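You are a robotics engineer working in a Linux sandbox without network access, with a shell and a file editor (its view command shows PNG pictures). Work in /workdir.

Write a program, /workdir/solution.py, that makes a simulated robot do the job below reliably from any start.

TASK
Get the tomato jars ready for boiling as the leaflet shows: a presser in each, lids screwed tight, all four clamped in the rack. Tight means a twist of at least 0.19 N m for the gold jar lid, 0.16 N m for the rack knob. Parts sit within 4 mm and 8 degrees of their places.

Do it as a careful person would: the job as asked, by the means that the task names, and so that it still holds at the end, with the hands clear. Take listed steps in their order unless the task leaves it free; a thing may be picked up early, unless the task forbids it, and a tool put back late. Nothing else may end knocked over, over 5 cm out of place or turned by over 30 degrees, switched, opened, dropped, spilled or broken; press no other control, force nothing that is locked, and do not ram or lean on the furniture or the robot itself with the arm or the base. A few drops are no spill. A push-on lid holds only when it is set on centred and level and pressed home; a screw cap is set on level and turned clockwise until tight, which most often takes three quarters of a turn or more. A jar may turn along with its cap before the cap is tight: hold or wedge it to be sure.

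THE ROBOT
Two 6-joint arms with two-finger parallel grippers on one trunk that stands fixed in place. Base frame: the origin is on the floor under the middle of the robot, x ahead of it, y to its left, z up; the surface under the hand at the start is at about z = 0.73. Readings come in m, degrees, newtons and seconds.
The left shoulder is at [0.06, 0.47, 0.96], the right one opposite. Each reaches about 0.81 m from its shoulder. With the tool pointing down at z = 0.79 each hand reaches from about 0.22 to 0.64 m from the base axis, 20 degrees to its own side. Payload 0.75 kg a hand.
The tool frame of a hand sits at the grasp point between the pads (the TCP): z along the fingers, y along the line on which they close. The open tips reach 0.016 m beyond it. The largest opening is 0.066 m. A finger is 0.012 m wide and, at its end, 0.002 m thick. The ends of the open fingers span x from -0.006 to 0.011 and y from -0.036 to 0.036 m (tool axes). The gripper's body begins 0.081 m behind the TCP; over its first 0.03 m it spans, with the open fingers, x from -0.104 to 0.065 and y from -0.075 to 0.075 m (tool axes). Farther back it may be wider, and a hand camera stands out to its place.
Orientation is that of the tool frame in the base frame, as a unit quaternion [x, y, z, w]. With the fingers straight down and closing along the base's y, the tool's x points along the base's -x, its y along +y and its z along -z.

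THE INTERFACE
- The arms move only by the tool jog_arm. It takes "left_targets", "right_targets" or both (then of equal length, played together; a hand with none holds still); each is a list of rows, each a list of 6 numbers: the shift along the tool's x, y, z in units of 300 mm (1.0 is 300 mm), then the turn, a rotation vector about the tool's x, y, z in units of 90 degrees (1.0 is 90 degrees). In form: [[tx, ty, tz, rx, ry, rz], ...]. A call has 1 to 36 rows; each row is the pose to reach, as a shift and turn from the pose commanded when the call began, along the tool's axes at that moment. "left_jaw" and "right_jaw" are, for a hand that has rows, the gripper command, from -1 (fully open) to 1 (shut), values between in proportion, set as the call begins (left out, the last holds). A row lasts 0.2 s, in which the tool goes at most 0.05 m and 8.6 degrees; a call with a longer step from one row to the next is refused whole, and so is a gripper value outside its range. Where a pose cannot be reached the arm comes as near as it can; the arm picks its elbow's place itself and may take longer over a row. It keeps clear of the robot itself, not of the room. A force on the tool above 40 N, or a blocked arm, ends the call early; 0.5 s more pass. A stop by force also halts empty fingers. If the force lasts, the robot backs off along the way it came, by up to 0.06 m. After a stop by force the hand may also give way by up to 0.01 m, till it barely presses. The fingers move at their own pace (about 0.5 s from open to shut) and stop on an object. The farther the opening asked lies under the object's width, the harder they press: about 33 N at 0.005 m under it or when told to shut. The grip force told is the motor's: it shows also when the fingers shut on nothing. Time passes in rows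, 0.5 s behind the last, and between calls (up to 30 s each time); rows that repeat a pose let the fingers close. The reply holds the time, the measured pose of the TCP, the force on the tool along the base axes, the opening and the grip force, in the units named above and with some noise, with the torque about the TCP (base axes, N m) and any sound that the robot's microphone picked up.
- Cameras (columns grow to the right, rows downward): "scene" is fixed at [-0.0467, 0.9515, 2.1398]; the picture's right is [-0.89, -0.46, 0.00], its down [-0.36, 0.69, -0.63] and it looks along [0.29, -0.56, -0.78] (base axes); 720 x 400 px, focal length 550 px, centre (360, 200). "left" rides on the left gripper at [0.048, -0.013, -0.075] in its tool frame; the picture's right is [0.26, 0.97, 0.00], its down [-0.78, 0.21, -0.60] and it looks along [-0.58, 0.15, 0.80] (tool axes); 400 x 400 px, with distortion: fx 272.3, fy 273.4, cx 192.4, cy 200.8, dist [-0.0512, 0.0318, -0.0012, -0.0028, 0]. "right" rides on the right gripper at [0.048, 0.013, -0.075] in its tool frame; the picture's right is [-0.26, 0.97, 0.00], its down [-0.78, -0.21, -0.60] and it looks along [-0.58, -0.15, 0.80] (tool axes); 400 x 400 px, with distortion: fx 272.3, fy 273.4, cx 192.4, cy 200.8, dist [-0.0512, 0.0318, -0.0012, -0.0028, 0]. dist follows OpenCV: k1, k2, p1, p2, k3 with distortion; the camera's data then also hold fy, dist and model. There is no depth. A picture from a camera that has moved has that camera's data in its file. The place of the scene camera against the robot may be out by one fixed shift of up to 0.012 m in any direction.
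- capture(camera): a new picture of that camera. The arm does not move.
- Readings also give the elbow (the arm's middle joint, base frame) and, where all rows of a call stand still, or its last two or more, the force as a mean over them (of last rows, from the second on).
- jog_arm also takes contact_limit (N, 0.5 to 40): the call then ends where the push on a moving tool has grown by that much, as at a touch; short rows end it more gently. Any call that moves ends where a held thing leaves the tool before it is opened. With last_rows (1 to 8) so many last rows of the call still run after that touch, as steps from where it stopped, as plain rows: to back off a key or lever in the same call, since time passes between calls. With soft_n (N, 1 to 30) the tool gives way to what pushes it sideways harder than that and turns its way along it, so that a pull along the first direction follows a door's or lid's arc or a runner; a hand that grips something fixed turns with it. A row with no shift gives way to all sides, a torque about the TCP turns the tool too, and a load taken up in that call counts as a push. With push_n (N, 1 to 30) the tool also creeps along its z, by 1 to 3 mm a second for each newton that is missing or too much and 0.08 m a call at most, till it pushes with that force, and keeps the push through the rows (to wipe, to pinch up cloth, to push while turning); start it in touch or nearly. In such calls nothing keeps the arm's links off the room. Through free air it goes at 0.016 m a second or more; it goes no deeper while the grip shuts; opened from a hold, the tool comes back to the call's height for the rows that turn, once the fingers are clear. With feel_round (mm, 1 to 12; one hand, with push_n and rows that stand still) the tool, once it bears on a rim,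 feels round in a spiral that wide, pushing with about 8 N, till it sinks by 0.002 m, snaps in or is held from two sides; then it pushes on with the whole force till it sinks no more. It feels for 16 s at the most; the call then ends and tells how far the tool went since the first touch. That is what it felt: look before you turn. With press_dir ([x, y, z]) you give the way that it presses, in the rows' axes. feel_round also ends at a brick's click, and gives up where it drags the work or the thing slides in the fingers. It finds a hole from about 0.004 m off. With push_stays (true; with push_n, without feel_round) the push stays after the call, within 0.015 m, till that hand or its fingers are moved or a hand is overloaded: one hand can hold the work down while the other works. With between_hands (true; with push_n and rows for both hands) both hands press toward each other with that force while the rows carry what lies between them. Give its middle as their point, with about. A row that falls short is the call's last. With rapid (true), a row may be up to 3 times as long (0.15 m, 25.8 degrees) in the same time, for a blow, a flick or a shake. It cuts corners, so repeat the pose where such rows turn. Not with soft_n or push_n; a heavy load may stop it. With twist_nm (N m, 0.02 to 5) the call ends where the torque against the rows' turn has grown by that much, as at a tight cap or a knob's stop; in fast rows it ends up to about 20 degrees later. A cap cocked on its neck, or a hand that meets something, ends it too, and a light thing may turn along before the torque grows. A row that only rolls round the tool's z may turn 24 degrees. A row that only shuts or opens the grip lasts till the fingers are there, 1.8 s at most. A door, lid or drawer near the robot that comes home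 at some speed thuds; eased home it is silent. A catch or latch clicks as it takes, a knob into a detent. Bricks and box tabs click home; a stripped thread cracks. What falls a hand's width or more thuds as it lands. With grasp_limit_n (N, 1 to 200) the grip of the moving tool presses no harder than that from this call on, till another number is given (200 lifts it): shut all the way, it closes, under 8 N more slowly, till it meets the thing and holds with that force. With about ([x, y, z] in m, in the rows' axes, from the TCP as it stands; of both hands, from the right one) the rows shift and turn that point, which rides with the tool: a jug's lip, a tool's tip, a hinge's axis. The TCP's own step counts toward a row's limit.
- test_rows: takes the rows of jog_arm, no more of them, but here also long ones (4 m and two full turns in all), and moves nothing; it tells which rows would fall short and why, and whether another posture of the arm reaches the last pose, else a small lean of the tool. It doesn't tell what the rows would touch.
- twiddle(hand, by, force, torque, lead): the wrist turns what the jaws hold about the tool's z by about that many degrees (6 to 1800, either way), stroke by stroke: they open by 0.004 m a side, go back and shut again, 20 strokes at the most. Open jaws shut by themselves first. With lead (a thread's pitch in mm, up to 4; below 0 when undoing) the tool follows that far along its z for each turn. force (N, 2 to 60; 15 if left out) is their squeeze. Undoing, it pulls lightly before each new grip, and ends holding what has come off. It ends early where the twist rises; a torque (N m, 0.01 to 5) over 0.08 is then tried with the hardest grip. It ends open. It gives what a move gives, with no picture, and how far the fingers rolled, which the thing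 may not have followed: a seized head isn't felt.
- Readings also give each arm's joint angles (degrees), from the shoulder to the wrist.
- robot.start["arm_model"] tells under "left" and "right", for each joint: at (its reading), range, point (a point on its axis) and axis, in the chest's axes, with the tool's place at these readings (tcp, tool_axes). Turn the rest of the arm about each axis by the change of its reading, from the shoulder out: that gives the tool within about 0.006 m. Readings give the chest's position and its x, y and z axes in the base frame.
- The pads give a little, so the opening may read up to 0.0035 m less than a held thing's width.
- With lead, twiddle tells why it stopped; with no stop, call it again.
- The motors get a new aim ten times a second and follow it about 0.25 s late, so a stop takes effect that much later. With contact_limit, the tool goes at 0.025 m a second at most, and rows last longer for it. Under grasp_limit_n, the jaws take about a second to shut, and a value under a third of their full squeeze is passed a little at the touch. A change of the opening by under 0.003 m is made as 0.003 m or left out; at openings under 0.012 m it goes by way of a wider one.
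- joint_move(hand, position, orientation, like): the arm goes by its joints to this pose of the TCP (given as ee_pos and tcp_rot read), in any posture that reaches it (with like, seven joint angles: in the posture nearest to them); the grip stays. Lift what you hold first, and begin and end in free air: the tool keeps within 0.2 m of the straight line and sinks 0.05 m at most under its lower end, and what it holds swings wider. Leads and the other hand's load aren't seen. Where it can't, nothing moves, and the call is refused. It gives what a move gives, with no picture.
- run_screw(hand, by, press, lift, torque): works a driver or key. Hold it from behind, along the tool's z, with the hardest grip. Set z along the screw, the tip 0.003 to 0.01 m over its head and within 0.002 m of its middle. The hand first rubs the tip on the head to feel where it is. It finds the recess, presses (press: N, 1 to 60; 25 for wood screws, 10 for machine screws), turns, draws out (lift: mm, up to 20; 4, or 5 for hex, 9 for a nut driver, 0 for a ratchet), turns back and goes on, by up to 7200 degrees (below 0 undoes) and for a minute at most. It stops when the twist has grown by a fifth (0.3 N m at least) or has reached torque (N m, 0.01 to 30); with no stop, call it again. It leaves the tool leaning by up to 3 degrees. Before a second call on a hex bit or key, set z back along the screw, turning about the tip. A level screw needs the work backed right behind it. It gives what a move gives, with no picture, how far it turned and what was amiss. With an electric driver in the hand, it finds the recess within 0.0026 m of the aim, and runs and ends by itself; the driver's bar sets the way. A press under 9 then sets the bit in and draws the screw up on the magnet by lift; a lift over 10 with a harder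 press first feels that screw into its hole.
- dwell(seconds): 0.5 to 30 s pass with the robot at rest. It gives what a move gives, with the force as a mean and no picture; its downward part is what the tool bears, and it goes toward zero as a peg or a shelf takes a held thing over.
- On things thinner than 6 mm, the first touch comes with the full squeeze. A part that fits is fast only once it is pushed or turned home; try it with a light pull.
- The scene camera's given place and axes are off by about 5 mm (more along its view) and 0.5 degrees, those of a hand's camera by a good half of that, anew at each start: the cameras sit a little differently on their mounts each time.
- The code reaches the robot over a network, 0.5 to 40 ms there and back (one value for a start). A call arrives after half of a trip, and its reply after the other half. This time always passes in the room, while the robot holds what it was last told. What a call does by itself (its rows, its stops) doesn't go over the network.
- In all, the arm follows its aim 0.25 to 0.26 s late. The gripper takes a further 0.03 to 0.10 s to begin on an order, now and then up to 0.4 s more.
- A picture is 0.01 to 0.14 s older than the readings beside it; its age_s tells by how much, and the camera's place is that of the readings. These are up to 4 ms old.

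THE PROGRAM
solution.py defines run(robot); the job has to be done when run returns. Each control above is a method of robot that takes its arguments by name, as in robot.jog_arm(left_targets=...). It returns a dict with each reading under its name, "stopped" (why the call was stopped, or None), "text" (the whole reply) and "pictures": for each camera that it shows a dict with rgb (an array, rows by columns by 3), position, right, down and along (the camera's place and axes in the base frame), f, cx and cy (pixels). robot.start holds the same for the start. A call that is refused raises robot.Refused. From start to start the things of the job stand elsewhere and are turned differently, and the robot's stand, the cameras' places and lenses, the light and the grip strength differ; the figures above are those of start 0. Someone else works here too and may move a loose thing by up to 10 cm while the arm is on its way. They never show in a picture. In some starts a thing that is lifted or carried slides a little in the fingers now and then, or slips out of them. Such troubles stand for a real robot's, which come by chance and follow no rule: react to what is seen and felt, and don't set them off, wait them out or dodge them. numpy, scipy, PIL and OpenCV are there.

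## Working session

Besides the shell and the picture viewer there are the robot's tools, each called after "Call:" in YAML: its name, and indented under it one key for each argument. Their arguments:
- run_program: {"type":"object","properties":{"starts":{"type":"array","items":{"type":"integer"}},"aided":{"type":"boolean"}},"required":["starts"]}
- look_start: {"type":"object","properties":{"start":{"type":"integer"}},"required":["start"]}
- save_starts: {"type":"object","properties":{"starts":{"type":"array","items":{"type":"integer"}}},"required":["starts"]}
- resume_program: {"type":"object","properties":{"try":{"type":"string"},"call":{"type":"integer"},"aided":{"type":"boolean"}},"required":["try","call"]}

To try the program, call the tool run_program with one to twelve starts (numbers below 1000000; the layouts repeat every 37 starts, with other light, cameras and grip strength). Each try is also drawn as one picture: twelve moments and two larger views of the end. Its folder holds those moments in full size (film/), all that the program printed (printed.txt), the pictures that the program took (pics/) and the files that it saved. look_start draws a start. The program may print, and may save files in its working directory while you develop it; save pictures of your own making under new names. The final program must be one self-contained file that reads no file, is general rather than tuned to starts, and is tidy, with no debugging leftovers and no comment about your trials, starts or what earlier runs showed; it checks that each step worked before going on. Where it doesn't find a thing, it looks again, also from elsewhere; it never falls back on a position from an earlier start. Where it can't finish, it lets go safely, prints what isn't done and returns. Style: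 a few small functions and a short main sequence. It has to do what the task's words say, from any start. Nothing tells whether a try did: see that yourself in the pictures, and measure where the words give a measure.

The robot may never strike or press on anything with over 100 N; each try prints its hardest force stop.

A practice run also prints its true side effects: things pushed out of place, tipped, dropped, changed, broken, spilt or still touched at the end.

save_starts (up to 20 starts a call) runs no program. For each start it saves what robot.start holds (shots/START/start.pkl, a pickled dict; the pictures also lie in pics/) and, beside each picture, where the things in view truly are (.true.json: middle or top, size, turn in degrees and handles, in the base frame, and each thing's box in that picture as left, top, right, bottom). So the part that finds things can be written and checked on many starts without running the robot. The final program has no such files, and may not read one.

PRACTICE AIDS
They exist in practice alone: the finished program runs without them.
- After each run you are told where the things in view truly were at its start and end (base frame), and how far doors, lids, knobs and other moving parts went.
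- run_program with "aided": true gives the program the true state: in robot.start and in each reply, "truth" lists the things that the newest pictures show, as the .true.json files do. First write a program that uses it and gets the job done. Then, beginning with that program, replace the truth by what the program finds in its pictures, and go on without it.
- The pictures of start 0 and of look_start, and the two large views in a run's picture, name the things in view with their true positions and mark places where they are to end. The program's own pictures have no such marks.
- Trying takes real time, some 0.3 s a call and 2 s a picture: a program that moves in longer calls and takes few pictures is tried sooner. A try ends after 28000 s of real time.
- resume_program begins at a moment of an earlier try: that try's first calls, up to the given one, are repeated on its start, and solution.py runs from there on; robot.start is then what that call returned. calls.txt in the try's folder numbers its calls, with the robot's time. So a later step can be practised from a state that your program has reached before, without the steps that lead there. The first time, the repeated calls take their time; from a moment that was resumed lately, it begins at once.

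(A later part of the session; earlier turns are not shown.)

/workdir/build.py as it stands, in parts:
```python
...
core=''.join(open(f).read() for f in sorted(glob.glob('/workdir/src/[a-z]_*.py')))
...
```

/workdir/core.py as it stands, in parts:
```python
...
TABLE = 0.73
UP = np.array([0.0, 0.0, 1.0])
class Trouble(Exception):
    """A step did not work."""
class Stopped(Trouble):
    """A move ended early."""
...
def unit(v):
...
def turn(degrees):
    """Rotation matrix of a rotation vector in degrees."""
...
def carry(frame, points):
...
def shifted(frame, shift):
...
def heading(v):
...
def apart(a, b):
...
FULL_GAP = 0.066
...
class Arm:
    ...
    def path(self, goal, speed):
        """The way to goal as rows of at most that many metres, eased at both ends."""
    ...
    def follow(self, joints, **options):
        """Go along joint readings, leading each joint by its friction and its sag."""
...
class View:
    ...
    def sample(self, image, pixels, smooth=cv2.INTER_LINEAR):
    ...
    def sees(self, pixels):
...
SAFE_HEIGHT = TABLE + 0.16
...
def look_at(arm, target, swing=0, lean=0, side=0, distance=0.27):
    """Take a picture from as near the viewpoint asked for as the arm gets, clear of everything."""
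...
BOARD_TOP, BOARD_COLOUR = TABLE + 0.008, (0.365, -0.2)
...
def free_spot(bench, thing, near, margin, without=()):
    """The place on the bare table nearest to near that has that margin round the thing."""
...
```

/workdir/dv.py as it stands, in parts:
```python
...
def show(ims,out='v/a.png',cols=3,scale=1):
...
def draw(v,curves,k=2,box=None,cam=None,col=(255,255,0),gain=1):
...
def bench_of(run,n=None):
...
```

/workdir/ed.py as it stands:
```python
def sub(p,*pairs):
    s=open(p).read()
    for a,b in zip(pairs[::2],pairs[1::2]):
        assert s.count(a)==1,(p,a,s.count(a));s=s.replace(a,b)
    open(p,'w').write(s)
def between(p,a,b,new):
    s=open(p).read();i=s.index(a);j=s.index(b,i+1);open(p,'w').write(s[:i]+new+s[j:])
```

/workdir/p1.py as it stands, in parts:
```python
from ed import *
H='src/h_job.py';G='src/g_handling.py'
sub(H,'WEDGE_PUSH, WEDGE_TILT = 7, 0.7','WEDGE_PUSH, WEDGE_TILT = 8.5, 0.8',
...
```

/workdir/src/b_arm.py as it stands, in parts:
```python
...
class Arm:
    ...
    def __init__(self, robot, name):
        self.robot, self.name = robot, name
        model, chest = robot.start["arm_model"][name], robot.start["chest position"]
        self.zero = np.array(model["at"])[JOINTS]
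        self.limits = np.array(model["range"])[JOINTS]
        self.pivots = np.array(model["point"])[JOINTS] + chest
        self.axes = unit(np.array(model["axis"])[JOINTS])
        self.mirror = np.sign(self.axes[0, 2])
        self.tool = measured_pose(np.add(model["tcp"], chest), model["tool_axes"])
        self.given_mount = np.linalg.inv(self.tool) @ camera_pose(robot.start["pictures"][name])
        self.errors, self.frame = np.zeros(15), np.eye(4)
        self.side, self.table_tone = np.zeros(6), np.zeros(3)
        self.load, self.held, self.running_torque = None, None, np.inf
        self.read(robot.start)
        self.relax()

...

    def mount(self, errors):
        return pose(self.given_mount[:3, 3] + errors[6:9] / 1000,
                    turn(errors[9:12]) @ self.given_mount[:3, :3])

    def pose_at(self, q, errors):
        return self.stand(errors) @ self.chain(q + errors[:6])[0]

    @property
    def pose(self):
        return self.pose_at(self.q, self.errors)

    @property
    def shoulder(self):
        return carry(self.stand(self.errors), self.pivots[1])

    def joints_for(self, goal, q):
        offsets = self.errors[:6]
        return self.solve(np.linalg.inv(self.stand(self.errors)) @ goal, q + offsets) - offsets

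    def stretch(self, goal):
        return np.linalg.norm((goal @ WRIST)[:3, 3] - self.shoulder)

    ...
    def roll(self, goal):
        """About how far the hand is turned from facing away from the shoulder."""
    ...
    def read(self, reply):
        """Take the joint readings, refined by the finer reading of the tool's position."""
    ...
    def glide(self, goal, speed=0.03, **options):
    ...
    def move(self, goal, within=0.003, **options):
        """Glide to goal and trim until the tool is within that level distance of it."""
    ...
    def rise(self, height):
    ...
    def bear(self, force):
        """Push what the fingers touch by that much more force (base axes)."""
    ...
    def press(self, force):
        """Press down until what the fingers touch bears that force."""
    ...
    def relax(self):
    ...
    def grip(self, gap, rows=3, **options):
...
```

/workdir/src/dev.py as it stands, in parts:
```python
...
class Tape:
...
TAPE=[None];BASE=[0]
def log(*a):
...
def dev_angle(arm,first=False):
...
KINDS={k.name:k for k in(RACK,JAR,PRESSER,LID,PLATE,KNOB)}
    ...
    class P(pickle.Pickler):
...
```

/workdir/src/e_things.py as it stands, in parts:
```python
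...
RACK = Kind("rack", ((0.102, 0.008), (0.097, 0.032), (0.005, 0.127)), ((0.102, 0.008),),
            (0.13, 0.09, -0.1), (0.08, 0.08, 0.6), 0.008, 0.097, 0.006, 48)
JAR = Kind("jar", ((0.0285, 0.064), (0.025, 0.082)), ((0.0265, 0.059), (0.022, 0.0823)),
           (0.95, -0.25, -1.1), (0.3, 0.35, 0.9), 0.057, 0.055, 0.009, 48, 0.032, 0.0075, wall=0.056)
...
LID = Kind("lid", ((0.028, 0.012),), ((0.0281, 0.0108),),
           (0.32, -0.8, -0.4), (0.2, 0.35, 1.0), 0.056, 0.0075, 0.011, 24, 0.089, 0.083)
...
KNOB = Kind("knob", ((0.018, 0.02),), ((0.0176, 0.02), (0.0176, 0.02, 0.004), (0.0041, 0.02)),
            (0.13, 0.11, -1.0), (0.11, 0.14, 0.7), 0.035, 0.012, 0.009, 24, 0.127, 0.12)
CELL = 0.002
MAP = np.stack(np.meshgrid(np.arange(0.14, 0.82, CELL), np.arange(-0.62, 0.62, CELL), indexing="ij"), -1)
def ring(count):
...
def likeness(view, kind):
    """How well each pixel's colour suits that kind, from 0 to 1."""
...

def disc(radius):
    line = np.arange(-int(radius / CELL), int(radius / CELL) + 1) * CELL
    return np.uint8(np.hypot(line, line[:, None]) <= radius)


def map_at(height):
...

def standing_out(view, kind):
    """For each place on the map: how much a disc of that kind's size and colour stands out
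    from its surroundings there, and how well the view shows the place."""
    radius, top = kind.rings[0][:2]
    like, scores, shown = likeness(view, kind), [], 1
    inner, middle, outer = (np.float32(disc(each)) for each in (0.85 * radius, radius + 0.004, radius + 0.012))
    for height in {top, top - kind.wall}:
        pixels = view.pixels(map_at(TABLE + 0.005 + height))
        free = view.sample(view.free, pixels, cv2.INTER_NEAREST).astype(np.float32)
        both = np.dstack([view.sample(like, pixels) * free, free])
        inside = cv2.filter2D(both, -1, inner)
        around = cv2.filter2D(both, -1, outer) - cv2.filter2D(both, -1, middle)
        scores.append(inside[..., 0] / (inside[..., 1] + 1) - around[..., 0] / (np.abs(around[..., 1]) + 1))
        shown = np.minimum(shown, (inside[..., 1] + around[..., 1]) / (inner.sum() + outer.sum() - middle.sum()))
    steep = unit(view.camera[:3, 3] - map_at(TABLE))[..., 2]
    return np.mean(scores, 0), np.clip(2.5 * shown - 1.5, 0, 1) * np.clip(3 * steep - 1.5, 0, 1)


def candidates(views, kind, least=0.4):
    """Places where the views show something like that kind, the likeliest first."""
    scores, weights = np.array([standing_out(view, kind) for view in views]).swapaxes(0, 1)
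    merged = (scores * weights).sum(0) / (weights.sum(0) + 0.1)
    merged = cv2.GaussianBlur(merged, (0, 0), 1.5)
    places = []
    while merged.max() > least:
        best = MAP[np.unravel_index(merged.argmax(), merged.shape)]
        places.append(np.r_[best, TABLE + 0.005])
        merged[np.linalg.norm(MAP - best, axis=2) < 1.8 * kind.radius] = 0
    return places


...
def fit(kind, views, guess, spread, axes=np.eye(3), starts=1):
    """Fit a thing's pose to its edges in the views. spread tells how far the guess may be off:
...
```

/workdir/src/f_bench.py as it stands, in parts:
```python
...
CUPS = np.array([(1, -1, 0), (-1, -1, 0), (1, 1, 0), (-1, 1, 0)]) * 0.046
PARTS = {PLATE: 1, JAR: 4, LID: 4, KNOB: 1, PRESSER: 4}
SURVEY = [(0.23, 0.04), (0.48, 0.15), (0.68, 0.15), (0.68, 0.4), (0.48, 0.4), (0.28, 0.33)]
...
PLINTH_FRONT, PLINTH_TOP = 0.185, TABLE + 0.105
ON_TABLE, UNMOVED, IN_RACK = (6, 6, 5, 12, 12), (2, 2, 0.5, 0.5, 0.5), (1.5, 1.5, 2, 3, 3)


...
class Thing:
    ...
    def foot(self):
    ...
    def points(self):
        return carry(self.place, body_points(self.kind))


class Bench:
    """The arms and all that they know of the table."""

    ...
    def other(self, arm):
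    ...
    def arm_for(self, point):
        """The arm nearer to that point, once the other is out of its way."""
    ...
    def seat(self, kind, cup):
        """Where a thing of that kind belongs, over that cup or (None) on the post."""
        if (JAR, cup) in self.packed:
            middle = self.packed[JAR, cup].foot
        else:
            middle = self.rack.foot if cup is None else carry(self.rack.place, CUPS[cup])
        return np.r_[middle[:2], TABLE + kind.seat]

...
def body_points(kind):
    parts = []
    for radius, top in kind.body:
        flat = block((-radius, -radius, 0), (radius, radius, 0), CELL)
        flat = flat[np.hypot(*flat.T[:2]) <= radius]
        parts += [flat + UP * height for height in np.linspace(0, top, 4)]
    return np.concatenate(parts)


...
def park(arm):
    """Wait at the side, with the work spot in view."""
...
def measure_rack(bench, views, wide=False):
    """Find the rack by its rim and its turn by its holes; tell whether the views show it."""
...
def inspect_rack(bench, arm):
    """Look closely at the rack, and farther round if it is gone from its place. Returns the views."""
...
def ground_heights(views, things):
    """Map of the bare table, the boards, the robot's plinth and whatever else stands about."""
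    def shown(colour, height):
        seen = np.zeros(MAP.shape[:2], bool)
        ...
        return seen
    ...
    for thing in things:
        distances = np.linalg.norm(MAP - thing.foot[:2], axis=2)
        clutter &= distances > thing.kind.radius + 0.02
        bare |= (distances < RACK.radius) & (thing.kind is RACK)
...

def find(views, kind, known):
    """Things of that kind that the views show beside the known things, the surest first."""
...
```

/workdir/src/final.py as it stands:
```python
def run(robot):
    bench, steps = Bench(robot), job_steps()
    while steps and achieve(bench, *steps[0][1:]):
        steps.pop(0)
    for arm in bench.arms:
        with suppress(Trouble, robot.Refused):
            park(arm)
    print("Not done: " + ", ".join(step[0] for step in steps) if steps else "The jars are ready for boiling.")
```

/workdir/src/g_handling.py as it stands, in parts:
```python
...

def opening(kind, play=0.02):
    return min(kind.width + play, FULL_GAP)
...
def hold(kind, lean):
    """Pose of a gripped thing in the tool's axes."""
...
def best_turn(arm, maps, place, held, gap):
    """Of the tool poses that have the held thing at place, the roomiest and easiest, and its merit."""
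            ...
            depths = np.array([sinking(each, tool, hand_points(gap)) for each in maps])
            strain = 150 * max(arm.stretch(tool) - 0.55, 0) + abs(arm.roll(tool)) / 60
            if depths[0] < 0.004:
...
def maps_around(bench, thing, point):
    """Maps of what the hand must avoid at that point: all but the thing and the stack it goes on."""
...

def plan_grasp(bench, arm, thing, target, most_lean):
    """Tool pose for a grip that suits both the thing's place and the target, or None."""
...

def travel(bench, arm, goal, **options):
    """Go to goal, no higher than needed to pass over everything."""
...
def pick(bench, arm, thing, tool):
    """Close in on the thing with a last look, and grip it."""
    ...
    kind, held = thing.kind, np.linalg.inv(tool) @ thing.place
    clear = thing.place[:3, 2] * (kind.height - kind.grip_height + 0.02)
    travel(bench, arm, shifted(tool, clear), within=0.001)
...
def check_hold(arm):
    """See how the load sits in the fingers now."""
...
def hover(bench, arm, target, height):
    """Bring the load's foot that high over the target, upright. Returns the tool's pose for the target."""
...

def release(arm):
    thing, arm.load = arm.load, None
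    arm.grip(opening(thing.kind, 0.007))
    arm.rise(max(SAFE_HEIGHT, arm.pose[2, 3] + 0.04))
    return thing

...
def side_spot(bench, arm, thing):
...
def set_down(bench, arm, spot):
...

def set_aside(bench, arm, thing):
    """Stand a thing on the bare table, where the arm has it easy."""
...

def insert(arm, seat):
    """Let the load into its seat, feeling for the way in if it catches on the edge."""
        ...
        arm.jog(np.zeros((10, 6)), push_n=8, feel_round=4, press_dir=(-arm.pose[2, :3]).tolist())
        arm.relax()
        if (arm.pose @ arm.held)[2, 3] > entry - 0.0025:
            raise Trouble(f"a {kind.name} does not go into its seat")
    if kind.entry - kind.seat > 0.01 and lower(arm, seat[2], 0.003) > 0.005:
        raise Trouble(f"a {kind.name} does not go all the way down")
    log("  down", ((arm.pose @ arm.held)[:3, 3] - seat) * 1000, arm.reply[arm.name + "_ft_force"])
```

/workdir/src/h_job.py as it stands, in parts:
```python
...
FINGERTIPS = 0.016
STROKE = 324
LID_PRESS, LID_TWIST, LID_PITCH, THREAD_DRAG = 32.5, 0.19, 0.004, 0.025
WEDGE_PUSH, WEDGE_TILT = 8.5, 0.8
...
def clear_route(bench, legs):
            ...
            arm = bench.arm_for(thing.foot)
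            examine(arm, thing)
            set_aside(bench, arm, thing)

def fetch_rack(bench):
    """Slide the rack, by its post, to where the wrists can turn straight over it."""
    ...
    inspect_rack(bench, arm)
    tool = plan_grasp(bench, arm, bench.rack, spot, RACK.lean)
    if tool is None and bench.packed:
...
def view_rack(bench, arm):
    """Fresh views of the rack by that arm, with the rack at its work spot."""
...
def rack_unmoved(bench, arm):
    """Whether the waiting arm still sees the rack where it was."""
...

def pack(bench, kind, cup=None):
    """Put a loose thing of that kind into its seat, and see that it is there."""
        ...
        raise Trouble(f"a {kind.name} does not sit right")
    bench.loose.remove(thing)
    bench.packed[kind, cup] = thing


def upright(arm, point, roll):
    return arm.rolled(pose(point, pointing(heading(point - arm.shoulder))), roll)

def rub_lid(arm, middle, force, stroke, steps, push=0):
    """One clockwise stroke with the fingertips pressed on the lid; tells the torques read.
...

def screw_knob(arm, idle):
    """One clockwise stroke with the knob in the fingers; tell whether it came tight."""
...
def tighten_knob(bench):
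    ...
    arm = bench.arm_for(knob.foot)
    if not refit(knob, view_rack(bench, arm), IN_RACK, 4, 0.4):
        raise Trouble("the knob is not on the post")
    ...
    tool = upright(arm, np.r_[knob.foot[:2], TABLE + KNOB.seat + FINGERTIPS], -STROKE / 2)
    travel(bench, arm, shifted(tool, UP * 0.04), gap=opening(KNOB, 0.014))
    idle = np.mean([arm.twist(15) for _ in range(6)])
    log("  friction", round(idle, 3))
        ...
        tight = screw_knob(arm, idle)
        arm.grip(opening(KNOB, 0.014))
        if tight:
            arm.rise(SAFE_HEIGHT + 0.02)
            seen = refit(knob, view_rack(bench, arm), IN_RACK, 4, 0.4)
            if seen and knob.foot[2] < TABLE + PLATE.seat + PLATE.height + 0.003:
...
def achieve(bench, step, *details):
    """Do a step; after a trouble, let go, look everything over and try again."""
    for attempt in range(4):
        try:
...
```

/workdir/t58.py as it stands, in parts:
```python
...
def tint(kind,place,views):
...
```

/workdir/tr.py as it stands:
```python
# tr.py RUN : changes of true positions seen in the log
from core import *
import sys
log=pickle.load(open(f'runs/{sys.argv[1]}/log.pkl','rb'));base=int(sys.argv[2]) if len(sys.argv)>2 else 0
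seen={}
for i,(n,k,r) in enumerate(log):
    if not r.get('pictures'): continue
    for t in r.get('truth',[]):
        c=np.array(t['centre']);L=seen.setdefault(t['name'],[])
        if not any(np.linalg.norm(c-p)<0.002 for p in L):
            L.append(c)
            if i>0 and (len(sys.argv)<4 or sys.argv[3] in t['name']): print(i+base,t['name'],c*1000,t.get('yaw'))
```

```bash
cd /workdir && cp -r src old/src_037 && cat > p2.py <<'E'
from ed import *
H='src/h_job.py';G='src/g_handling.py';F='src/f_bench.py';E='src/e_things.py';B='src/b_arm.py'
sub(E,'def standing_out(view, kind):','def standing_out(view, kind, level):',
 'map_at(TABLE + 0.005 + height)','map_at(level + height)',
 'def candidates(views, kind, least=0.4):\n    """Places where the views show something like that kind, the likeliest first."""',
 'def candidates(views, kind, level):\n    """Places at that level where the views show something like that kind, the likeliest first."""',
 'standing_out(view, kind) for','standing_out(view, kind, level) for',
 'while merged.max() > least:','while merged.max() > 0.3 and len(places) < 16:',
 'np.r_[best, TABLE + 0.005]','np.r_[best, level]',
 '''def disc(radius):''','''def tint(kind, views, place):
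    """How well the colour of the face of a thing at that place suits its kind, from 0 to 1."""
    radius, top = kind.rings[0][:2]
    points, values = carry(place, np.r_[0.8 * ring(24), 0.55 * ring(24)] * radius + UP * top), [0]
    for view in views:
        pixels = view.pixels(points)
        values.extend(view.sample(likeness(view, kind), pixels[None])[0][view.sees(pixels)])
    return np.mean(values)


def disc(radius):''')
sub(F,'''ON_TABLE, UNMOVED, IN_RACK = (6, 6, 5, 12, 12), (2, 2, 0.5, 0.5, 0.5), (1.5, 1.5, 2, 3, 3)
''','''SPOTTED, ON_TABLE, UNMOVED = (4, 4, 4, 6, 6), (6, 6, 5, 12, 12), (2, 2, 0.5, 0.5, 0.5)
IN_RACK, IN_CUP, ON_THREAD = (1.5, 1.5, 2, 3, 3), (0.5, 0.5, 0.5, 0.1, 0.1), (1.5, 1.5, 3, 0.3, 0.3)
''','''    @property
    def tilt(self):''','''    @property
    def face(self):
        """Middle of the first of its circles, which the pictures tell best."""
        return carry(self.place, UP * self.kind.rings[0][1])

    @property
    def tilt(self):''','''        if (JAR, cup) in self.packed:
            middle = self.packed[JAR, cup].foot
        else:
            middle = self.rack.foot if cup is None else carry(self.rack.place, CUPS[cup])
''','''        middle = self.rack.foot if cup is None else carry(self.rack.place, CUPS[cup])
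''','''        parts += [flat + UP * height for height in np.linspace(0, top, 4)]
''','''        wall = ring(int(7 * radius / CELL)) * radius
        parts += [flat, flat + UP * top, *(wall + UP * height for height in np.arange(0, top, CELL))]
''')
s=open(F).read();s=s[:s.index('def find(views')]+'''def lying(point, yaw):
    """Pose of a jar that lies on its side at that point, with its mouth toward yaw."""
    axes = turn(UP * yaw) @ turn([0, 90, 0])
    return pose(point + UP * JAR.radius - axes[:, 2] * JAR.body[0][1] / 2, axes)


def identify(views, kind, spot):
    """The pose of a thing of that kind at that spot, and how sure it is."""
    rim = spot + UP * kind.rings[0][1] + kind.radius * ring(8)
    views = [view for view in views if view.sees(view.pixels(rim)).mean() > 0.6
             and unit(view.camera[:3, 3] - spot)[2] > 0.55]
    if not views:
        return None, 0
    fits = [fit(kind, views, pose(spot), SPOTTED, starts=4)]
    if kind is JAR and 0.38 < fits[0][1] < 0.66:
        guesses = [lying(spot, yaw) for yaw in range(0, 360, 24)]
        fits += [fit(kind, views, guess, SPOTTED, guess[:3, :3], starts=3) for guess in guesses]
    return max(fits, key=lambda each: each[1])


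def find(views, kind, level, known):
    """Things of that kind that the views show at that level beside the known things, the surest first."""
    found = [identify(views, kind, spot) for spot in candidates(views, kind, level)
             if all(apart(spot, thing.face) > thing.kind.radius + kind.radius / 2 for thing in known)]
    return [Thing(kind, place) for place, support in sorted(found, key=lambda each: -each[1]) if support > 0.55]


def take_stock(bench, views):
    """Note the loose parts on the table; look in and on the rack for those that are missing."""
    bench.loose = [thing for thing in bench.loose if thing in bench.stowed]
    for level, in_rack in (0.005, False), (0.005, True), (0.08, True), (0.03, True):
        for kind, count in PARTS.items():
            alike = [thing for thing in (*bench.packed.values(), *bench.loose) if thing.kind is kind]
            if len(alike) < count:
                known = alike if in_rack else [bench.rack, *bench.loose]
                bench.loose += find(views, kind, TABLE + level, known)[:count - len(alike)]


def survey(bench):
    """Look over the whole table and note the rack and the parts that are not yet in it."""
    views = []
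    for arm in bench.arms:
        park(bench.other(arm))
        views += [look_at(arm, np.array([x, -arm.mirror * y, TABLE]), lean=-10, distance=0.36) for x, y in SURVEY]
    measure_rack(bench, views, True)
    take_stock(bench, views)
    bench.ground = ground_heights(views, [bench.rack, *bench.loose])
    log("survey", [(t.kind.name[0], *np.int32(t.foot[:2] * 1000).tolist()) for t in bench.loose])


def refit(thing, views, spread, starts=1):
    """Correct the thing's pose by the views; tell whether they show it."""
    place, support = fit(thing.kind, views, thing.place, spread, thing.place[:3, :3], starts)
    log("  fit", thing.kind.name, place[:3, 3] * 1000, round(Thing(thing.kind, place).tilt, 1), round(support, 2), round(tint(thing.kind, views, place), 2))
    seen = support > 0.5 and tint(thing.kind, views, place) > 0.3
    if seen:
        thing.place = place
    return seen


def examine(bench, arm, thing):
    """Measure a loose thing from close by."""
    aim = carry(thing.place, UP * thing.kind.height / 2)
    views = [look_at(arm, aim, swing, lean, distance=0.15) for swing, lean in ((30, 15), (-30, -10))]
    if not refit(thing, views, ON_TABLE, starts=16):
        bench.loose.remove(thing)
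        raise Trouble(f"a {thing.kind.name} is no longer where it was")
    if thing.tilt < 3:
        thing.place = pose(thing.face - UP * thing.kind.rings[0][1])
'''
open(F,'w').write(s)
sub(F,'''        distances = np.linalg.norm(MAP - thing.foot[:2], axis=2)
''','''        distances = np.linalg.norm(MAP - (thing.foot + thing.face)[:2] / 2, axis=2)
''')
sub(G,'play=0.02)','play=0.014)',
 'strain = 150 * max(arm.stretch(tool) - 0.55, 0) + abs(arm.roll(tool)) / 60','strain = 150 * max(arm.stretch(tool) - 0.55, 0) + abs(arm.roll(tool)) / 60 + 20 * tool[2, 1] ** 2',
 'clear = thing.place[:3, 2] * (kind','clear = (thing.place[:3, 2] if thing.tilt < 45 else UP) * (kind')
between(G,'def plan_grasp','def travel','''def plan_grasp(bench, arm, thing, target, least_lean, most_lean):
    """Tool pose for a grip that suits both the thing's pose and the target pose, or None."""
    ends = [(maps_around(bench, thing, thing.foot), thing.place, opening(thing.kind)),
            (maps_around(bench, thing, target[:3, 3]), target, opening(thing.kind, 0.007))]
    best = -np.inf, None
    for lean in range(least_lean, most_lean + 1, 4):
        (first, tool), (second, _) = (best_turn(arm, maps, place, hold(thing.kind, lean), gap)
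                                      for maps, place, gap in ends)
        if first + second - abs(lean) / 8 > best[0]:
            best = first + second - abs(lean) / 8, tool
    log("  plan", np.array([best[0], 0 if best[1] is None else np.degrees(np.arccos(min(1, -best[1][:3, 2] @ thing.place[:3, 2])))]))
    return best[1]


''')
between(G,'def set_aside','def insert','''def turn_round(bench, arm, jar, spot):
    """Lay a fallen jar down with its mouth toward the shoulder, from where it can be stood up."""
    target = lying(spot, heading(arm.shoulder - spot))
    pick(bench, arm, jar, plan_grasp(bench, arm, jar, target, 70, 130))
    _, tool = best_turn(arm, maps_around(bench, jar, spot), target, arm.held, opening(JAR, 0.007))
    if tool is None:
        raise Trouble("a fallen jar cannot be turned round")
    travel(bench, arm, shifted(tool, UP * 0.01))
    arm.glide(shifted(tool, UP * -0.002), speed=0.003)
    release(arm).place = target


def set_aside(bench, arm, thing):
    """Stand a thing on the bare table, where the arm has it easy."""
    spot = side_spot(bench, arm, thing)
    tool = plan_grasp(bench, arm, thing, pose(spot), -52, 60)
    if tool is None and thing.kind is JAR and thing.tilt > 45:
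        return turn_round(bench, arm, thing, spot)
    pick(bench, arm, thing, tool)
    set_down(bench, arm, spot)


''')
sub(G,'''        arm.relax()
        if (arm.pose @ arm.held)[2, 3] > entry - 0.0025:
''','''        arm.relax()
        check_hold(arm)
        load = Thing(kind, arm.pose @ arm.held)
        if load.foot[2] > entry - 0.0025 or load.tilt > 7:
''')
sub(B,'''        self.load, self.held, self.running_torque = None, None, np.inf
''','''        self.load, self.held = None, None
        self.running_torque, self.caution = np.inf, 0
''')
sub(H,'''            examine(arm, thing)
            set_aside''','''            examine(bench, arm, thing)
            set_aside''','plan_grasp(bench, arm, bench.rack, spot, RACK.lean)','plan_grasp(bench, arm, bench.rack, pose(spot), -20, RACK.lean)',
'''    release(arm)
    bench.rack_views = arm, inspect_rack(bench, arm)
''','''    release(arm)
    bench.rack_views = arm, inspect_rack(bench, arm)
    if apart(spot, bench.rack.foot) > 0.025:
        raise Trouble("the rack is not where it was slid to")
''')
between(H,'def pack(','def upright','''def seat_for(bench, views, kind, cup):
    """Where a thing of that kind has to go, given how the jar stands in that cup."""
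    seat = bench.seat(kind, cup)
    if (JAR, cup) in bench.packed:
        seat[:2] = fit(JAR, views, pose(bench.seat(JAR, cup)), IN_CUP, starts=0)[0][:2, 3]
    return seat


def pack(bench, kind, cup=None):
    """Put a loose thing of that kind into its seat, and see that it is there."""
    fetch_rack(bench)
    things = [thing for thing in bench.loose if thing.kind is kind]
    if not things:
        raise Trouble(f"no {kind.name} is to be seen")
    thing = min(things, key=lambda thing: min(apart(arm.shoulder, thing.foot) for arm in bench.arms)
                * (thing not in bench.stowed))
    arm = bench.arm_for(thing.foot)
    seat = seat_for(bench, view_rack(bench, arm), kind, cup)
    for _ in range(3):
        examine(bench, arm, thing)
        tool = plan_grasp(bench, arm, thing, pose(seat), -20, kind.lean)
        if tool is not None:
            break
        set_aside(bench, arm, thing)
    pick(bench, arm, thing, tool)
    tool = hover(bench, arm, seat, kind.entry - kind.seat + 0.014)
    if not rack_unmoved(bench, arm):
        raise Trouble("the rack has moved")
    arm.move(shifted(tool, UP * (kind.entry - kind.seat + 0.004)), within=0.0008, speed=0.005)
    log("  over", ((arm.pose @ arm.held)[:3, 3] - seat) * 1000)
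    insert(arm, seat)
    release(arm).place = pose(seat)
    bench.rack_views = arm, inspect_rack(bench, arm)
    seen = refit(thing, bench.rack_views[1], IN_RACK, 8)
    miss = thing.face - UP * kind.rings[0][1] - bench.seat(kind, cup)
    if not seen or thing.tilt > 6 or np.hypot(*miss[:2]) > 0.007 or abs(miss[2]) > 0.004:
        raise Trouble(f"a {kind.name} does not sit right")
    bench.loose.remove(thing)
    bench.packed[kind, cup] = thing


''')
between(H,'def rub_lid','def screw_knob','''def rub_lid(arm, middle, step, count, push=0):
    """One clockwise stroke of so many steps with the fingertips pressed on the lid; tells the torques read.
    A push (1 outward, -1 inward) also wedges the jar against its cup, mostly by the fingertip
    that travels that way. The stroke ends early if the hand starts to wander off the lid."""
    way = push * unit((middle - arm.shoulder) * [1, 1, 0])
    axes = turn(-WEDGE_TILT * way) @ upright(arm, middle, -step * count / 2)[:3, :3]
    arm.move(pose(middle + UP * 0.006, axes), within=0.001, speed=0.005)
    arm.glide(shifted(arm.pose, UP * (middle[2] - 0.002 - arm.pose[2, 3])), speed=0.003)
    torques = []
    try:
        arm.press(LID_PRESS - arm.caution)
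        if push:
            arm.bear(WEDGE_PUSH * way)
        while len(torques) < count and apart(arm.pose[:3, 3], middle) < 0.0065 and arm.pose[2, 3] > middle[2] - 0.007:
            torques.append(arm.twist(step))
        log("  rub", arm.caution, push, (arm.pose[:3, 3] - middle) * 1000, np.array(torques), arm.reply[arm.name + "_ft_force"])
        arm.caution = max(arm.caution - 0.3, 0)
    except Stopped:
        log("  stopped", np.array(torques))
        arm.caution = min(arm.caution + 1.5, 6)
    middle[2] = np.clip(arm.pose[2, 3], middle[2] - LID_PITCH, middle[2])
    arm.rise(middle[2] + 0.01)
    return torques


def run_lid_down(arm, middle):
    """Turn the lid down its thread, and note the torque that the wrist reads while it runs freely."""
    torques = []
    for _ in range(5):
        torques += rub_lid(arm, middle, STROKE / 12, 12 - len(torques))
        if len(torques) > 9:
            arm.running_torque = min(np.median(torques), arm.running_torque + 0.03)
            return
    raise Trouble("a lid cannot be turned")


def wring_lid(arm, middle):
    """Turn on in short strokes until three of them have met the full twist. Returns the twist reached."""
    twists = [0, 0, 0]
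    for push in (1, -1) * 6:
        torques = rub_lid(arm, middle, 9, 6, push)[1:]
        if len(torques) > 2:
            twists.append(np.mean(sorted(torques)[-3:]) - arm.running_torque + THREAD_DRAG)
        log("   twist", round(twists[-1], 3), dev_angle(arm))
        if sorted(twists)[-3] > LID_TWIST:
            break
    return np.mean(sorted(twists)[-3:])


def is_down(lid):
    return lid.foot[2] < TABLE + LID.seat - LID_PITCH / 4


def tighten_lid(bench, cup):
    """Turn the lid with both fingertips pressed on its top. The push also holds the jar still."""
    fetch_rack(bench)
    lid = bench.packed[LID, cup]
    arm = bench.arm_for(lid.foot)
    if not refit(lid, view_rack(bench, arm), ON_THREAD, 4):
        raise Trouble("a lid is not on its jar")
    bench.rack_views = None, None
    middle = carry(lid.place, UP * LID.height) + UP * FINGERTIPS
    travel(bench, arm, upright(arm, middle + UP * 0.02, -STROKE / 2), gap=0.044)
    dev_angle(arm, True)
    if not rack_unmoved(bench, arm):
        raise Trouble("the rack has moved")
    if not is_down(lid) or arm.running_torque == np.inf:
        run_lid_down(arm, middle)
    twist = wring_lid(arm, middle)
    log("  twist", round(twist, 3))
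    arm.rise(SAFE_HEIGHT)
    if not refit(lid, view_rack(bench, arm), ON_THREAD, 4) or not is_down(lid):
        raise Trouble("a lid has not gone down on its thread")
    if twist < LID_TWIST:
        raise Trouble("a lid does not get tight")


''')
sub(H,'''    bench.loose.remove(thing)
    bench.packed[kind, cup] = thing
''','''    thing.straighten()
    bench.loose.remove(thing)
    bench.packed[kind, cup] = thing
''','''    if not refit(knob, view_rack(bench, arm), IN_RACK, 4, 0.4):''','''    if not refit(knob, view_rack(bench, arm), ON_THREAD, 4):''',
'seen = refit(knob, view_rack(bench, arm), IN_RACK, 4, 0.4)','seen = refit(knob, view_rack(bench, arm), ON_THREAD, 8)','for attempt in range(4):','for attempt in range(6):',
'gap=opening(KNOB, 0.014))\n    idle','gap=opening(KNOB))\n    idle','arm.grip(opening(KNOB, 0.014))','arm.grip(opening(KNOB))')
sub(F,'''        thing.place = pose(thing.face - UP * thing.kind.rings[0][1])
''','''        thing.straighten()
''','''        return carry(self.place, body_points(self.kind))
''','''        return carry(self.place, body_points(self.kind))

    def straighten(self):
        self.place = pose(self.face - UP * self.kind.rings[0][1])
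''')
sub(H,'''    seen = refit(thing, bench.rack_views[1], IN_RACK, 8)
    miss = thing.face - UP * kind.rings[0][1] - bench.seat(kind, cup)
    if not seen or thing.tilt > 6 or np.hypot(*miss[:2]) > 0.007 or abs(miss[2]) > 0.004:
        raise Trouble(f"a {kind.name} does not sit right")
    thing.straighten()
''','''    if not refit(thing, bench.rack_views[1], IN_RACK, 8) or thing.tilt > 6:
        raise Trouble(f"a {kind.name} does not sit right")
    thing.straighten()
    miss = thing.foot - bench.seat(kind, cup)
    if np.hypot(*miss[:2]) > 0.007 or abs(miss[2]) > 0.004:
        raise Trouble(f"a {kind.name} is not in its place")
''')
E
python p2.py && python build.py && cat > t61.py <<'E'
# tint and support of loose things in the close views; stock-taking on the first surveys
from dv import *
import glob,re,core,io,contextlib
R={}
for run in sorted(glob.glob('runs/037_*')):
    run=run[5:];ns=sorted(int(re.findall(r'state_(\d+)',f)[0]) for f in glob.glob(f'runs/{run}/state_*.pkl'))
    b=bench_of(run,ns[1]);V=views(run,b);keys=sorted(V)
    for n,name,p,tilt,s in re.findall(r'(\d+)   fit ([a-z ]+) \[(.*?)\] ([\d.]+) ([\d.]+)',open(f'runs/{run}/log.txt').read()):
        p=np.array(p.split(),float)/1000;n=int(n)
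        if p[2]<.745 and apart(p,(.29,0))>.12 and float(s)>.6 and float(tilt)<5 and n in V: R.setdefault(name,[]).append((tint(KINDS[name],[V[n]],pose(p)),float(s)))
    old=b.loose;sup=[];ident=core.identify
    def spy(v,k,s):
        r=ident(v,k,s)
        if k is JAR: sup.append(r[1])
        return r
    core.identify=spy;t0=time.time();take_stock(b,[V[k] for k in keys if ns[0]<k<=ns[1]]);core.identify=ident
    print(run,len(b.loose),max(min(apart(t.foot,o.foot) for o in old) for t in b.loose),np.array(sup),'%.0fs'%(time.time()-t0))
for k,v in R.items(): print(k,len(v),np.percentile(v,[0,5,50],axis=0).T.ravel())
E
time python t61.py
```

```text
037_start1 14 0.0 [0.81 0.79 0.76 0.76] 10s
037_start10 14 0.0 [0.79 0.78 0.76 0.8 ] 10s
037_start12 14 0.0 [0.79 0.78 0.59 0.83] 12s
037_start2 14 0.0 [0.77 0.78 0.77 0.79] 12s
037_start23 14 0.0 [0.76 0.77 0.71 0.85] 10s
037_start3 14 0.0 [0.75 0.77 0.89 0.76] 9s
037_start4 14 0.0 [0.76 0.79 0.81 0.77] 11s
037_start6 14 0.0 [0.78 0.79 0.8  0.78] 9s
037_start7 14 0.0 [0.78 0.79 0.77 0.77] 11s
037_start9 14 0.0 [0.82 0.87 0.81 0.82] 13s
jar 82 [0.85 0.87 0.96 0.63 0.78 0.84]
presser 57 [0.61 0.85 0.98 0.82 0.85 0.92]
lid 60 [0.73 0.91 0.98 0.88 0.89 0.95]
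clamp plate 12 [0.83 0.85 0.93 0.93 0.94 0.96]
knob 12 [0.92 0.94 0.98 0.83 0.84 0.89]
real	2m20.344s
user	2m18.374s
sys	0m2.997s
```

```bash
cd /workdir && cat > e12.py <<'E'

# ---- test of the recovery: the test itself lets things fall
_hover=hover;DONE=set();RNG=[]
def hover(bench,arm,target,height):
    if not RNG:
        RNG.append(np.random.default_rng(int(abs(TAPE[0].start['left_ee_pos'][0])*1e4)))
        RNG.append(DROPS(RNG[0]))
    rng=RNG[0];kind=arm.load.kind;key=(kind.name,sum(k[0] is kind for k in bench.packed))
    if key in RNG[1] and key not in DONE:
        DONE.add(key)
        if kind is JAR:
            spot=free_spot(bench,arm.load,np.array([rng.uniform(.25,.4),rng.uniform(.15,.4),0]),0.06)
            if key[1]==3: spot=arm.load.foot*[1,1,0]+UP*BOARD_TOP
            maps=maps_around(bench,arm.load,spot)
            for _ in range(40):
                yaw=rng.uniform(0,360);place=pose(spot+UP*0.028,turn(UP*yaw)@turn([0,48,0]))
                tool=best_turn(arm,maps,place,arm.held,FULL_GAP)[1]
                if tool is not None: break
            log('TEST tip',spot*1000,round(yaw));travel(bench,arm,tool)
        else:
            tool=best_turn(arm,maps_around(bench,arm.load,target),pose(target),arm.held,opening(kind,0.007))[1]
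            goal=shifted(tool,UP*height);arm.rise(goal[2,3]);P=arm.path(goal,0.02);arm.follow(P[:max(3,int(len(P)*rng.uniform(.2,.9)))])
            log('TEST drop',(arm.pose@arm.held)[:3,3]*1000)
        arm.grip(FULL_GAP)
        raise Stopped('test drop')
    return _hover(bench,arm,target,height)
E
cp e12.py e12a.py; echo "DROPS=lambda r:{('jar',0)}" >> e12a.py; python build.py go stop="jar 1" exp=e12a.py
```

```text
(no output)
```

Call:
run_program:
  starts: [11,13,15,16]
  aided: true

```text
start 11: the program ran to its end; ended at 718 s after 295 calls; force stops 0; side effects: none; picture: runs/038_start11/film.png
truly, at the start (base frame, m): boiling rack middle [0.464, -0.052, 0.794], turned -93.0 degrees; small tomato jar middle [0.479, 0.218, 0.779], turned -64.0 degrees; jar presser middle [0.402, 0.113, 0.746], turned -90.0 degrees; small tomato jar middle [0.506, 0.324, 0.779], turned 175.0 degrees; jar presser middle [0.307, 0.227, 0.738], turned -135.0 degrees; small tomato jar middle [0.593, 0.118, 0.779], turned 100.0 degrees; jar presser middle [0.372, 0.182, 0.746], turned 168.0 degrees; small tomato jar middle [0.612, 0.245, 0.779], turned -22.0 degrees; jar presser middle [0.314, 0.338, 0.738], turned 75.0 degrees; clamp plate middle [0.609, -0.242, 0.748], turned -86.0 degrees; gold jar lid middle [0.405, -0.22, 0.744], turned -90.0 degrees; gold jar lid middle [0.264, -0.262, 0.736], turned -63.0 degrees; gold jar lid middle [0.485, -0.314, 0.744], turned -74.0 degrees; gold jar lid middle [0.552, -0.416, 0.744], turned 179.0 degrees; rack knob middle [0.465, -0.39, 0.748], turned -90.0 degrees; jar lid board middle [0.515, -0.305, 0.734], turned -90.0 degrees
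truly, at the end (base frame, m): boiling rack middle [0.295, 0.006, 0.794], turned -94.0 degrees; small tomato jar middle [0.479, 0.218, 0.779], turned -64.0 degrees; jar presser middle [0.402, 0.113, 0.746], turned -90.0 degrees; small tomato jar middle [0.4, 0.491, 0.759], turned 157.0 degrees; jar presser middle [0.307, 0.227, 0.738], turned -135.0 degrees; small tomato jar middle [0.593, 0.118, 0.779], turned 100.0 degrees; jar presser middle [0.372, 0.182, 0.746], turned 168.0 degrees; small tomato jar middle [0.612, 0.245, 0.779], turned -22.0 degrees; jar presser middle [0.314, 0.338, 0.738], turned 75.0 degrees; clamp plate middle [0.609, -0.242, 0.748], turned -86.0 degrees; gold jar lid middle [0.405, -0.22, 0.744], turned -90.0 degrees; gold jar lid middle [0.264, -0.262, 0.736], turned -63.0 degrees; gold jar lid middle [0.485, -0.314, 0.744], turned -74.0 degrees; gold jar lid middle [0.552, -0.416, 0.744], turned 179.0 degrees; rack knob middle [0.465, -0.39, 0.748], turned -90.0 degrees; jar lid board middle [0.515, -0.305, 0.734], turned -90.0 degrees
Trouble: test drop
Trouble: a jar is no longer where it was
Trouble: a jar is no longer where it was
Trouble: a jar is no longer where it was
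Trouble: a jar is no longer where it was
Trouble: a jar is no longer where it was
Not done: jar 1

start 13: the program ran to its end; ended at 823 s after 345 calls; force stops 0; side effects: none; picture: runs/038_start13/film.png
truly, at the start (base frame, m): boiling rack middle [0.48, 0.005, 0.794], turned -90.0 degrees; small tomato jar middle [0.388, 0.162, 0.779], turned -107.0 degrees; jar presser middle [0.628, 0.266, 0.746], turned 5.0 degrees; small tomato jar middle [0.507, 0.27, 0.779], turned 85.0 degrees; jar presser middle [0.344, 0.383, 0.738], turned -29.0 degrees; small tomato jar middle [0.605, 0.166, 0.779], turned -95.0 degrees; jar presser middle [0.402, 0.299, 0.746], turned -90.0 degrees; small tomato jar middle [0.506, 0.36, 0.779], turned -23.0 degrees; jar presser middle [0.288, 0.302, 0.738], turned -156.0 degrees; clamp plate middle [0.594, -0.2, 0.748], turned -90.0 degrees; gold jar lid middle [0.461, -0.254, 0.744], turned 168.0 degrees; gold jar lid middle [0.317, -0.277, 0.736], turned 109.0 degrees; gold jar lid middle [0.487, -0.17, 0.744], turned -90.0 degrees; gold jar lid middle [0.554, -0.355, 0.744], turned -126.0 degrees; rack knob middle [0.465, -0.34, 0.748], turned -90.0 degrees; tomato jar board middle [0.515, 0.265, 0.734], turned -90.0 degrees
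truly, at the end (base frame, m): boiling rack middle [0.286, -0.006, 0.794], turned -107.0 degrees; small tomato jar middle [0.316, -0.064, 0.778], turned 79.0 degrees; jar presser middle [0.628, 0.266, 0.746], turned 5.0 degrees; small tomato jar middle [0.507, 0.27, 0.779], turned 85.0 degrees; jar presser middle [0.344, 0.383, 0.738], turned -29.0 degrees; small tomato jar middle [0.605, 0.166, 0.779], turned -95.0 degrees; jar presser middle [0.402, 0.299, 0.746], turned -90.0 degrees; small tomato jar middle [0.506, 0.36, 0.779], turned -23.0 degrees; jar presser middle [0.288, 0.302, 0.738], turned -156.0 degrees; clamp plate middle [0.594, -0.2, 0.748], turned -90.0 degrees; gold jar lid middle [0.461, -0.254, 0.744], turned 168.0 degrees; gold jar lid middle [0.317, -0.277, 0.736], turned 109.0 degrees; gold jar lid middle [0.487, -0.17, 0.744], turned -90.0 degrees; gold jar lid middle [0.554, -0.355, 0.744], turned -126.0 degrees; rack knob middle [0.465, -0.34, 0.748], turned -90.0 degrees; jar lid board middle [0.515, -0.255, 0.734], turned -90.0 degrees
Trouble: test drop
Trouble: a jar is no longer where it was
Trouble: a jar is no longer where it was
Trouble: a jar is no longer where it was
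Trouble: the left arm was stopped: stopped in row 8 (left hand): the held thing left the tool; the commanded pose is now the measured one

start 15: the program ran to its end; ended at 390 s after 166 calls; force stops 0; side effects: none; picture: runs/038_start15/film.png
truly, at the start (base frame, m): boiling rack middle [0.488, 0.003, 0.794], turned -88.0 degrees; small tomato jar middle [0.475, 0.18, 0.779], turned -90.0 degrees; jar presser middle [0.618, 0.342, 0.746], turned -177.0 degrees; small tomato jar middle [0.487, 0.267, 0.779], turned 19.0 degrees; jar presser middle [0.31, 0.365, 0.738], turned 14.0 degrees; small tomato jar middle [0.608, 0.189, 0.779], turned 119.0 degrees; jar presser middle [0.29, 0.282, 0.738], turned 155.0 degrees; small tomato jar middle [0.526, 0.363, 0.779], turned 106.0 degrees; jar presser middle [0.402, 0.367, 0.746], turned -90.0 degrees; clamp plate middle [0.603, -0.277, 0.748], turned -178.0 degrees; gold jar lid middle [0.414, -0.157, 0.744], turned 8.0 degrees; gold jar lid middle [0.37, -0.281, 0.743], turned 112.0 degrees; gold jar lid middle [0.487, -0.17, 0.744], turned -90.0 degrees; gold jar lid middle [0.491, -0.26, 0.744], turned -90.0 degrees; rack knob middle [0.465, -0.34, 0.748], turned -90.0 degrees; tomato jar board middle [0.515, 0.265, 0.734], turned -90.0 degrees
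truly, at the end (base frame, m): boiling rack middle [0.298, -0.002, 0.794], turned -87.0 degrees; small tomato jar middle [0.474, 0.179, 0.779], turned -89.0 degrees; jar presser middle [0.618, 0.342, 0.746], turned -177.0 degrees; small tomato jar middle [0.417, 0.049, 0.76], turned 83.0 degrees; jar presser middle [0.31, 0.365, 0.738], turned 14.0 degrees; small tomato jar middle [0.608, 0.189, 0.779], turned 119.0 degrees; jar presser middle [0.29, 0.282, 0.738], turned 155.0 degrees; small tomato jar middle [0.347, -0.046, 0.778], turned -54.0 degrees; jar presser middle [0.402, 0.367, 0.746], turned -90.0 degrees; clamp plate middle [0.603, -0.277, 0.748], turned -178.0 degrees; gold jar lid middle [0.414, -0.157, 0.744], turned 8.0 degrees; gold jar lid middle [0.37, -0.281, 0.743], turned 112.0 degrees; gold jar lid middle [0.487, -0.17, 0.744], turned -90.0 degrees; gold jar lid middle [0.491, -0.26, 0.744], turned -90.0 degrees; rack knob middle [0.465, -0.34, 0.748], turned -90.0 degrees; tomato jar board middle [0.515, 0.265, 0.734], turned -90.0 degrees
Trouble: test drop

start 16: the program ran to its end; ended at 863 s after 335 calls; force stops 0; side effects: none; picture: runs/038_start16/film.png
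truly, at the start (base frame, m): boiling rack middle [0.527, -0.095, 0.794], turned -96.0 degrees; small tomato jar middle [0.525, 0.08, 0.779], turned -90.0 degrees; jar presser middle [0.437, 0.103, 0.746], turned -120.0 degrees; small tomato jar middle [0.546, 0.265, 0.779], turned 107.0 degrees; jar presser middle [0.345, 0.177, 0.738], turned -114.0 degrees; small tomato jar middle [0.615, 0.08, 0.779], turned -90.0 degrees; jar presser middle [0.452, 0.199, 0.746], turned -90.0 degrees; small tomato jar middle [0.649, 0.206, 0.779], turned -124.0 degrees; jar presser middle [0.379, 0.271, 0.738], turned 160.0 degrees; clamp plate middle [0.644, -0.3, 0.748], turned -90.0 degrees; gold jar lid middle [0.402, -0.435, 0.741], turned 85.0 degrees; gold jar lid middle [0.46, -0.334, 0.744], turned 148.0 degrees; gold jar lid middle [0.595, -0.45, 0.744], turned -174.0 degrees; gold jar lid middle [0.541, -0.36, 0.744], turned -90.0 degrees; rack knob middle [0.515, -0.44, 0.748], turned -90.0 degrees; jar lid board middle [0.565, -0.355, 0.734], turned -90.0 degrees
truly, at the end (base frame, m): boiling rack middle [0.297, 0.0, 0.794], turned -99.0 degrees; small tomato jar middle [0.525, 0.08, 0.779], turned -90.0 degrees; jar presser middle [0.437, 0.103, 0.746], turned -120.0 degrees; small tomato jar middle [0.282, 0.282, 0.759], turned 50.0 degrees; jar presser middle [0.345, 0.177, 0.738], turned -114.0 degrees; small tomato jar middle [0.615, 0.08, 0.779], turned -90.0 degrees; jar presser middle [0.452, 0.199, 0.746], turned -90.0 degrees; small tomato jar middle [0.649, 0.206, 0.779], turned -124.0 degrees; jar presser middle [0.379, 0.271, 0.738], turned 160.0 degrees; clamp plate middle [0.644, -0.3, 0.748], turned -90.0 degrees; gold jar lid middle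 [0.402, -0.435, 0.741], turned 85.0 degrees; gold jar lid middle [0.46, -0.334, 0.744], turned 148.0 degrees; gold jar lid middle [0.595, -0.45, 0.744], turned -174.0 degrees; gold jar lid middle [0.541, -0.36, 0.744], turned -90.0 degrees; rack knob middle [0.515, -0.44, 0.748], turned -90.0 degrees; jar lid board middle [0.565, -0.355, 0.734], turned -90.0 degrees
Trouble: test drop
Trouble: a jar is no longer where it was
Trouble: a jar is no longer where it was
Trouble: a jar is no longer where it was
Trouble: a jar is no longer where it was
Trouble: a jar is no longer where it was
Not done: jar 1
```

```bash
cd /workdir; for s in 11 13 16; do echo S$s; awk '/TEST/{f=1} f' runs/038_start$s/log.txt | grep -v "survey\|rack \[\|==" | cut -c1-110 | head -26; python tr.py 038_start$s 0 "small tomato" | cut -c1-4,21- | tr '\n' ';' | cut -c1-1100; echo; done; python tr.py 038_start15 0 "small tomato"| cut -c1-4,21- | tr '\n' ';'
```

```text
S11
99 TEST tip [366. 432. 730.] 70
99   dip 17 804
100   dip 14 882
104 TROUBLE test drop
142   fit jar [381.53 453.8  751.48] 82.8 0.64 0.96
142   plan [-inf   0.]
142   plan [14.45 60.  ]
145   fit jar [381.53 453.88 751.86] 81.7 0.47 0.84
145 TROUBLE a jar is no longer where it was
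183   fit jar [421.86 473.45 772.96] 97.8 0.45 0.02
183 TROUBLE a jar is no longer where it was
220   fit jar [421.02 473.29 773.01] 96.1 0.44 0.02
220 TROUBLE a jar is no longer where it was
256   fit jar [419.95 464.96 761.72] 98.1 0.43 0.01
256 TROUBLE a jar is no longer where it was
292   fit jar [422.21 473.17 772.2 ] 97.3 0.46 0.03
292 TROUBLE a jar is no longer where it was
109  [400. 491. 759.] 157.0;

S13
96 TEST tip [282. 470. 730.] 321
96   dip 17 803
97   dip 16 887
101 TROUBLE test drop
139   fit jar [339.2  460.64 796.42] 113.6 0.42 0.01
139 TROUBLE a jar is no longer where it was
175   fit jar [332.49 440.84 740.35] 19.4 0.38 0.68
175 TROUBLE a jar is no longer where it was
211   fit jar [329.75 439.21 746.36] 18.2 0.4 0.65
211 TROUBLE a jar is no longer where it was
247   fit jar [307.19 458.41 759.86] 90.1 0.61 0.72
247   plan [-inf   0.]
247   plan [18.64 52.  ]
247   dip 17 893
252   fit jar [305.94 459.08 760.6 ] 90.7 0.76 0.77
257   gripped 55.9 [2.28 0.02 8.51]
257   dip 59 803
258   dip 58 882
262   held [-0.06  0.3   1.31 -0.28  0.2   0.  ] 0.7
266   dip 28 887
270   fit jar [299.4  221.66 730.01] 0.4 0.83 0.88
270   plan [25.57 12.  ]
273   fit jar [299.36 221.97 729.51] 0.3 0.82 0.97
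281   gripped 55.6 [3.34 0.26 7.83]
282 TROUBLE the left arm was stopped: stopped in row 8 (left hand): the held thing left the tool; the commande
319   fit jar [296.33 215.97 729.95] 0.3 0.83 0.9
107  [332. 432. 759.] 55.0;262  [290. 219. 786.] -107.0;268  [290. 219. 771.] -107.0;287  [286. 213. 771.] -105.0;331  [318. -65. 817.] 79.0;342  [316. -64. 778.] 79.0;

S16
98 TEST tip [312. 360. 730.] 106
98   dip 17 804
99   dip 14 809
103 TROUBLE test drop
140   fit jar [302.36 387.34 759.26] 88.0 0.68 0.83
140   plan [-inf   0.]
140   plan [21.64 48.  ]
140   dip 19 896
143   fit jar [303.33 386.37 758.75] 88.8 0.6 0.31
147   gripped 56.4 [3.5  0.23 9.47]
147   dip 56 804
148   dip 55 810
151   held [ 3.21 -0.32  1.37  0.18 -3.15  0.  ] 0.29
155   dip 29 891
159   fit jar [285.54 281.31 725.64] 6.1 0.39 0.89
159 TROUBLE a jar is no longer where it was
196   fit jar [310.17 256.99 758.46] 88.6 0.67 0.9
196   plan [-inf   0.]
196   plan [-inf   0.]
196   plan [  4.33 110.  ]
196   dip 11 888
202   fit jar [310.06 255.56 758.34] 89.2 0.45 0.81
202 TROUBLE a jar is no longer where it was
240   fit jar [310.12 256.83 758.06] 88.5 0.65 0.9
240   plan [-inf   0.]
240   plan [-inf   0.]
108  [296. 426. 759.] 16.0;151  [305. 260. 798.] 30.0;157  [282. 282. 759.] 50.0;

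104  [417.  49. 760.] 83.0;147  [345. -45. 819.] -53.0;163  [347. -46. 778.] -54.0;
```

```bash
cd /workdir && cat > t56.py <<'E'
from dv import *
ims=[]
for run,a,b,c in(('038_start11',138,145,[.400,.491,.759]),('038_start13',135,139,[.336,.432,.759]),('038_start16',136,143,[.296,.426,.759]),('038_start16',151,151,[.305,.26,.798]),('038_start16',192,202,[.282,.282,.759])):
    V=views(run,None,0,a,b)
    for n,v in V.items():
        if v.sees(v.pixels(np.array([c])))[0] or n==151: ims.append(draw(v,[],2,(c,100)));print(run,n)
show(ims,cols=4)
E
python t56.py
```

```text
038_start11 140
038_start11 142
038_start11 145
038_start13 137
038_start13 139
038_start16 138
038_start16 140
038_start16 143
038_start16 151
038_start16 194
038_start16 196
038_start16 202
```

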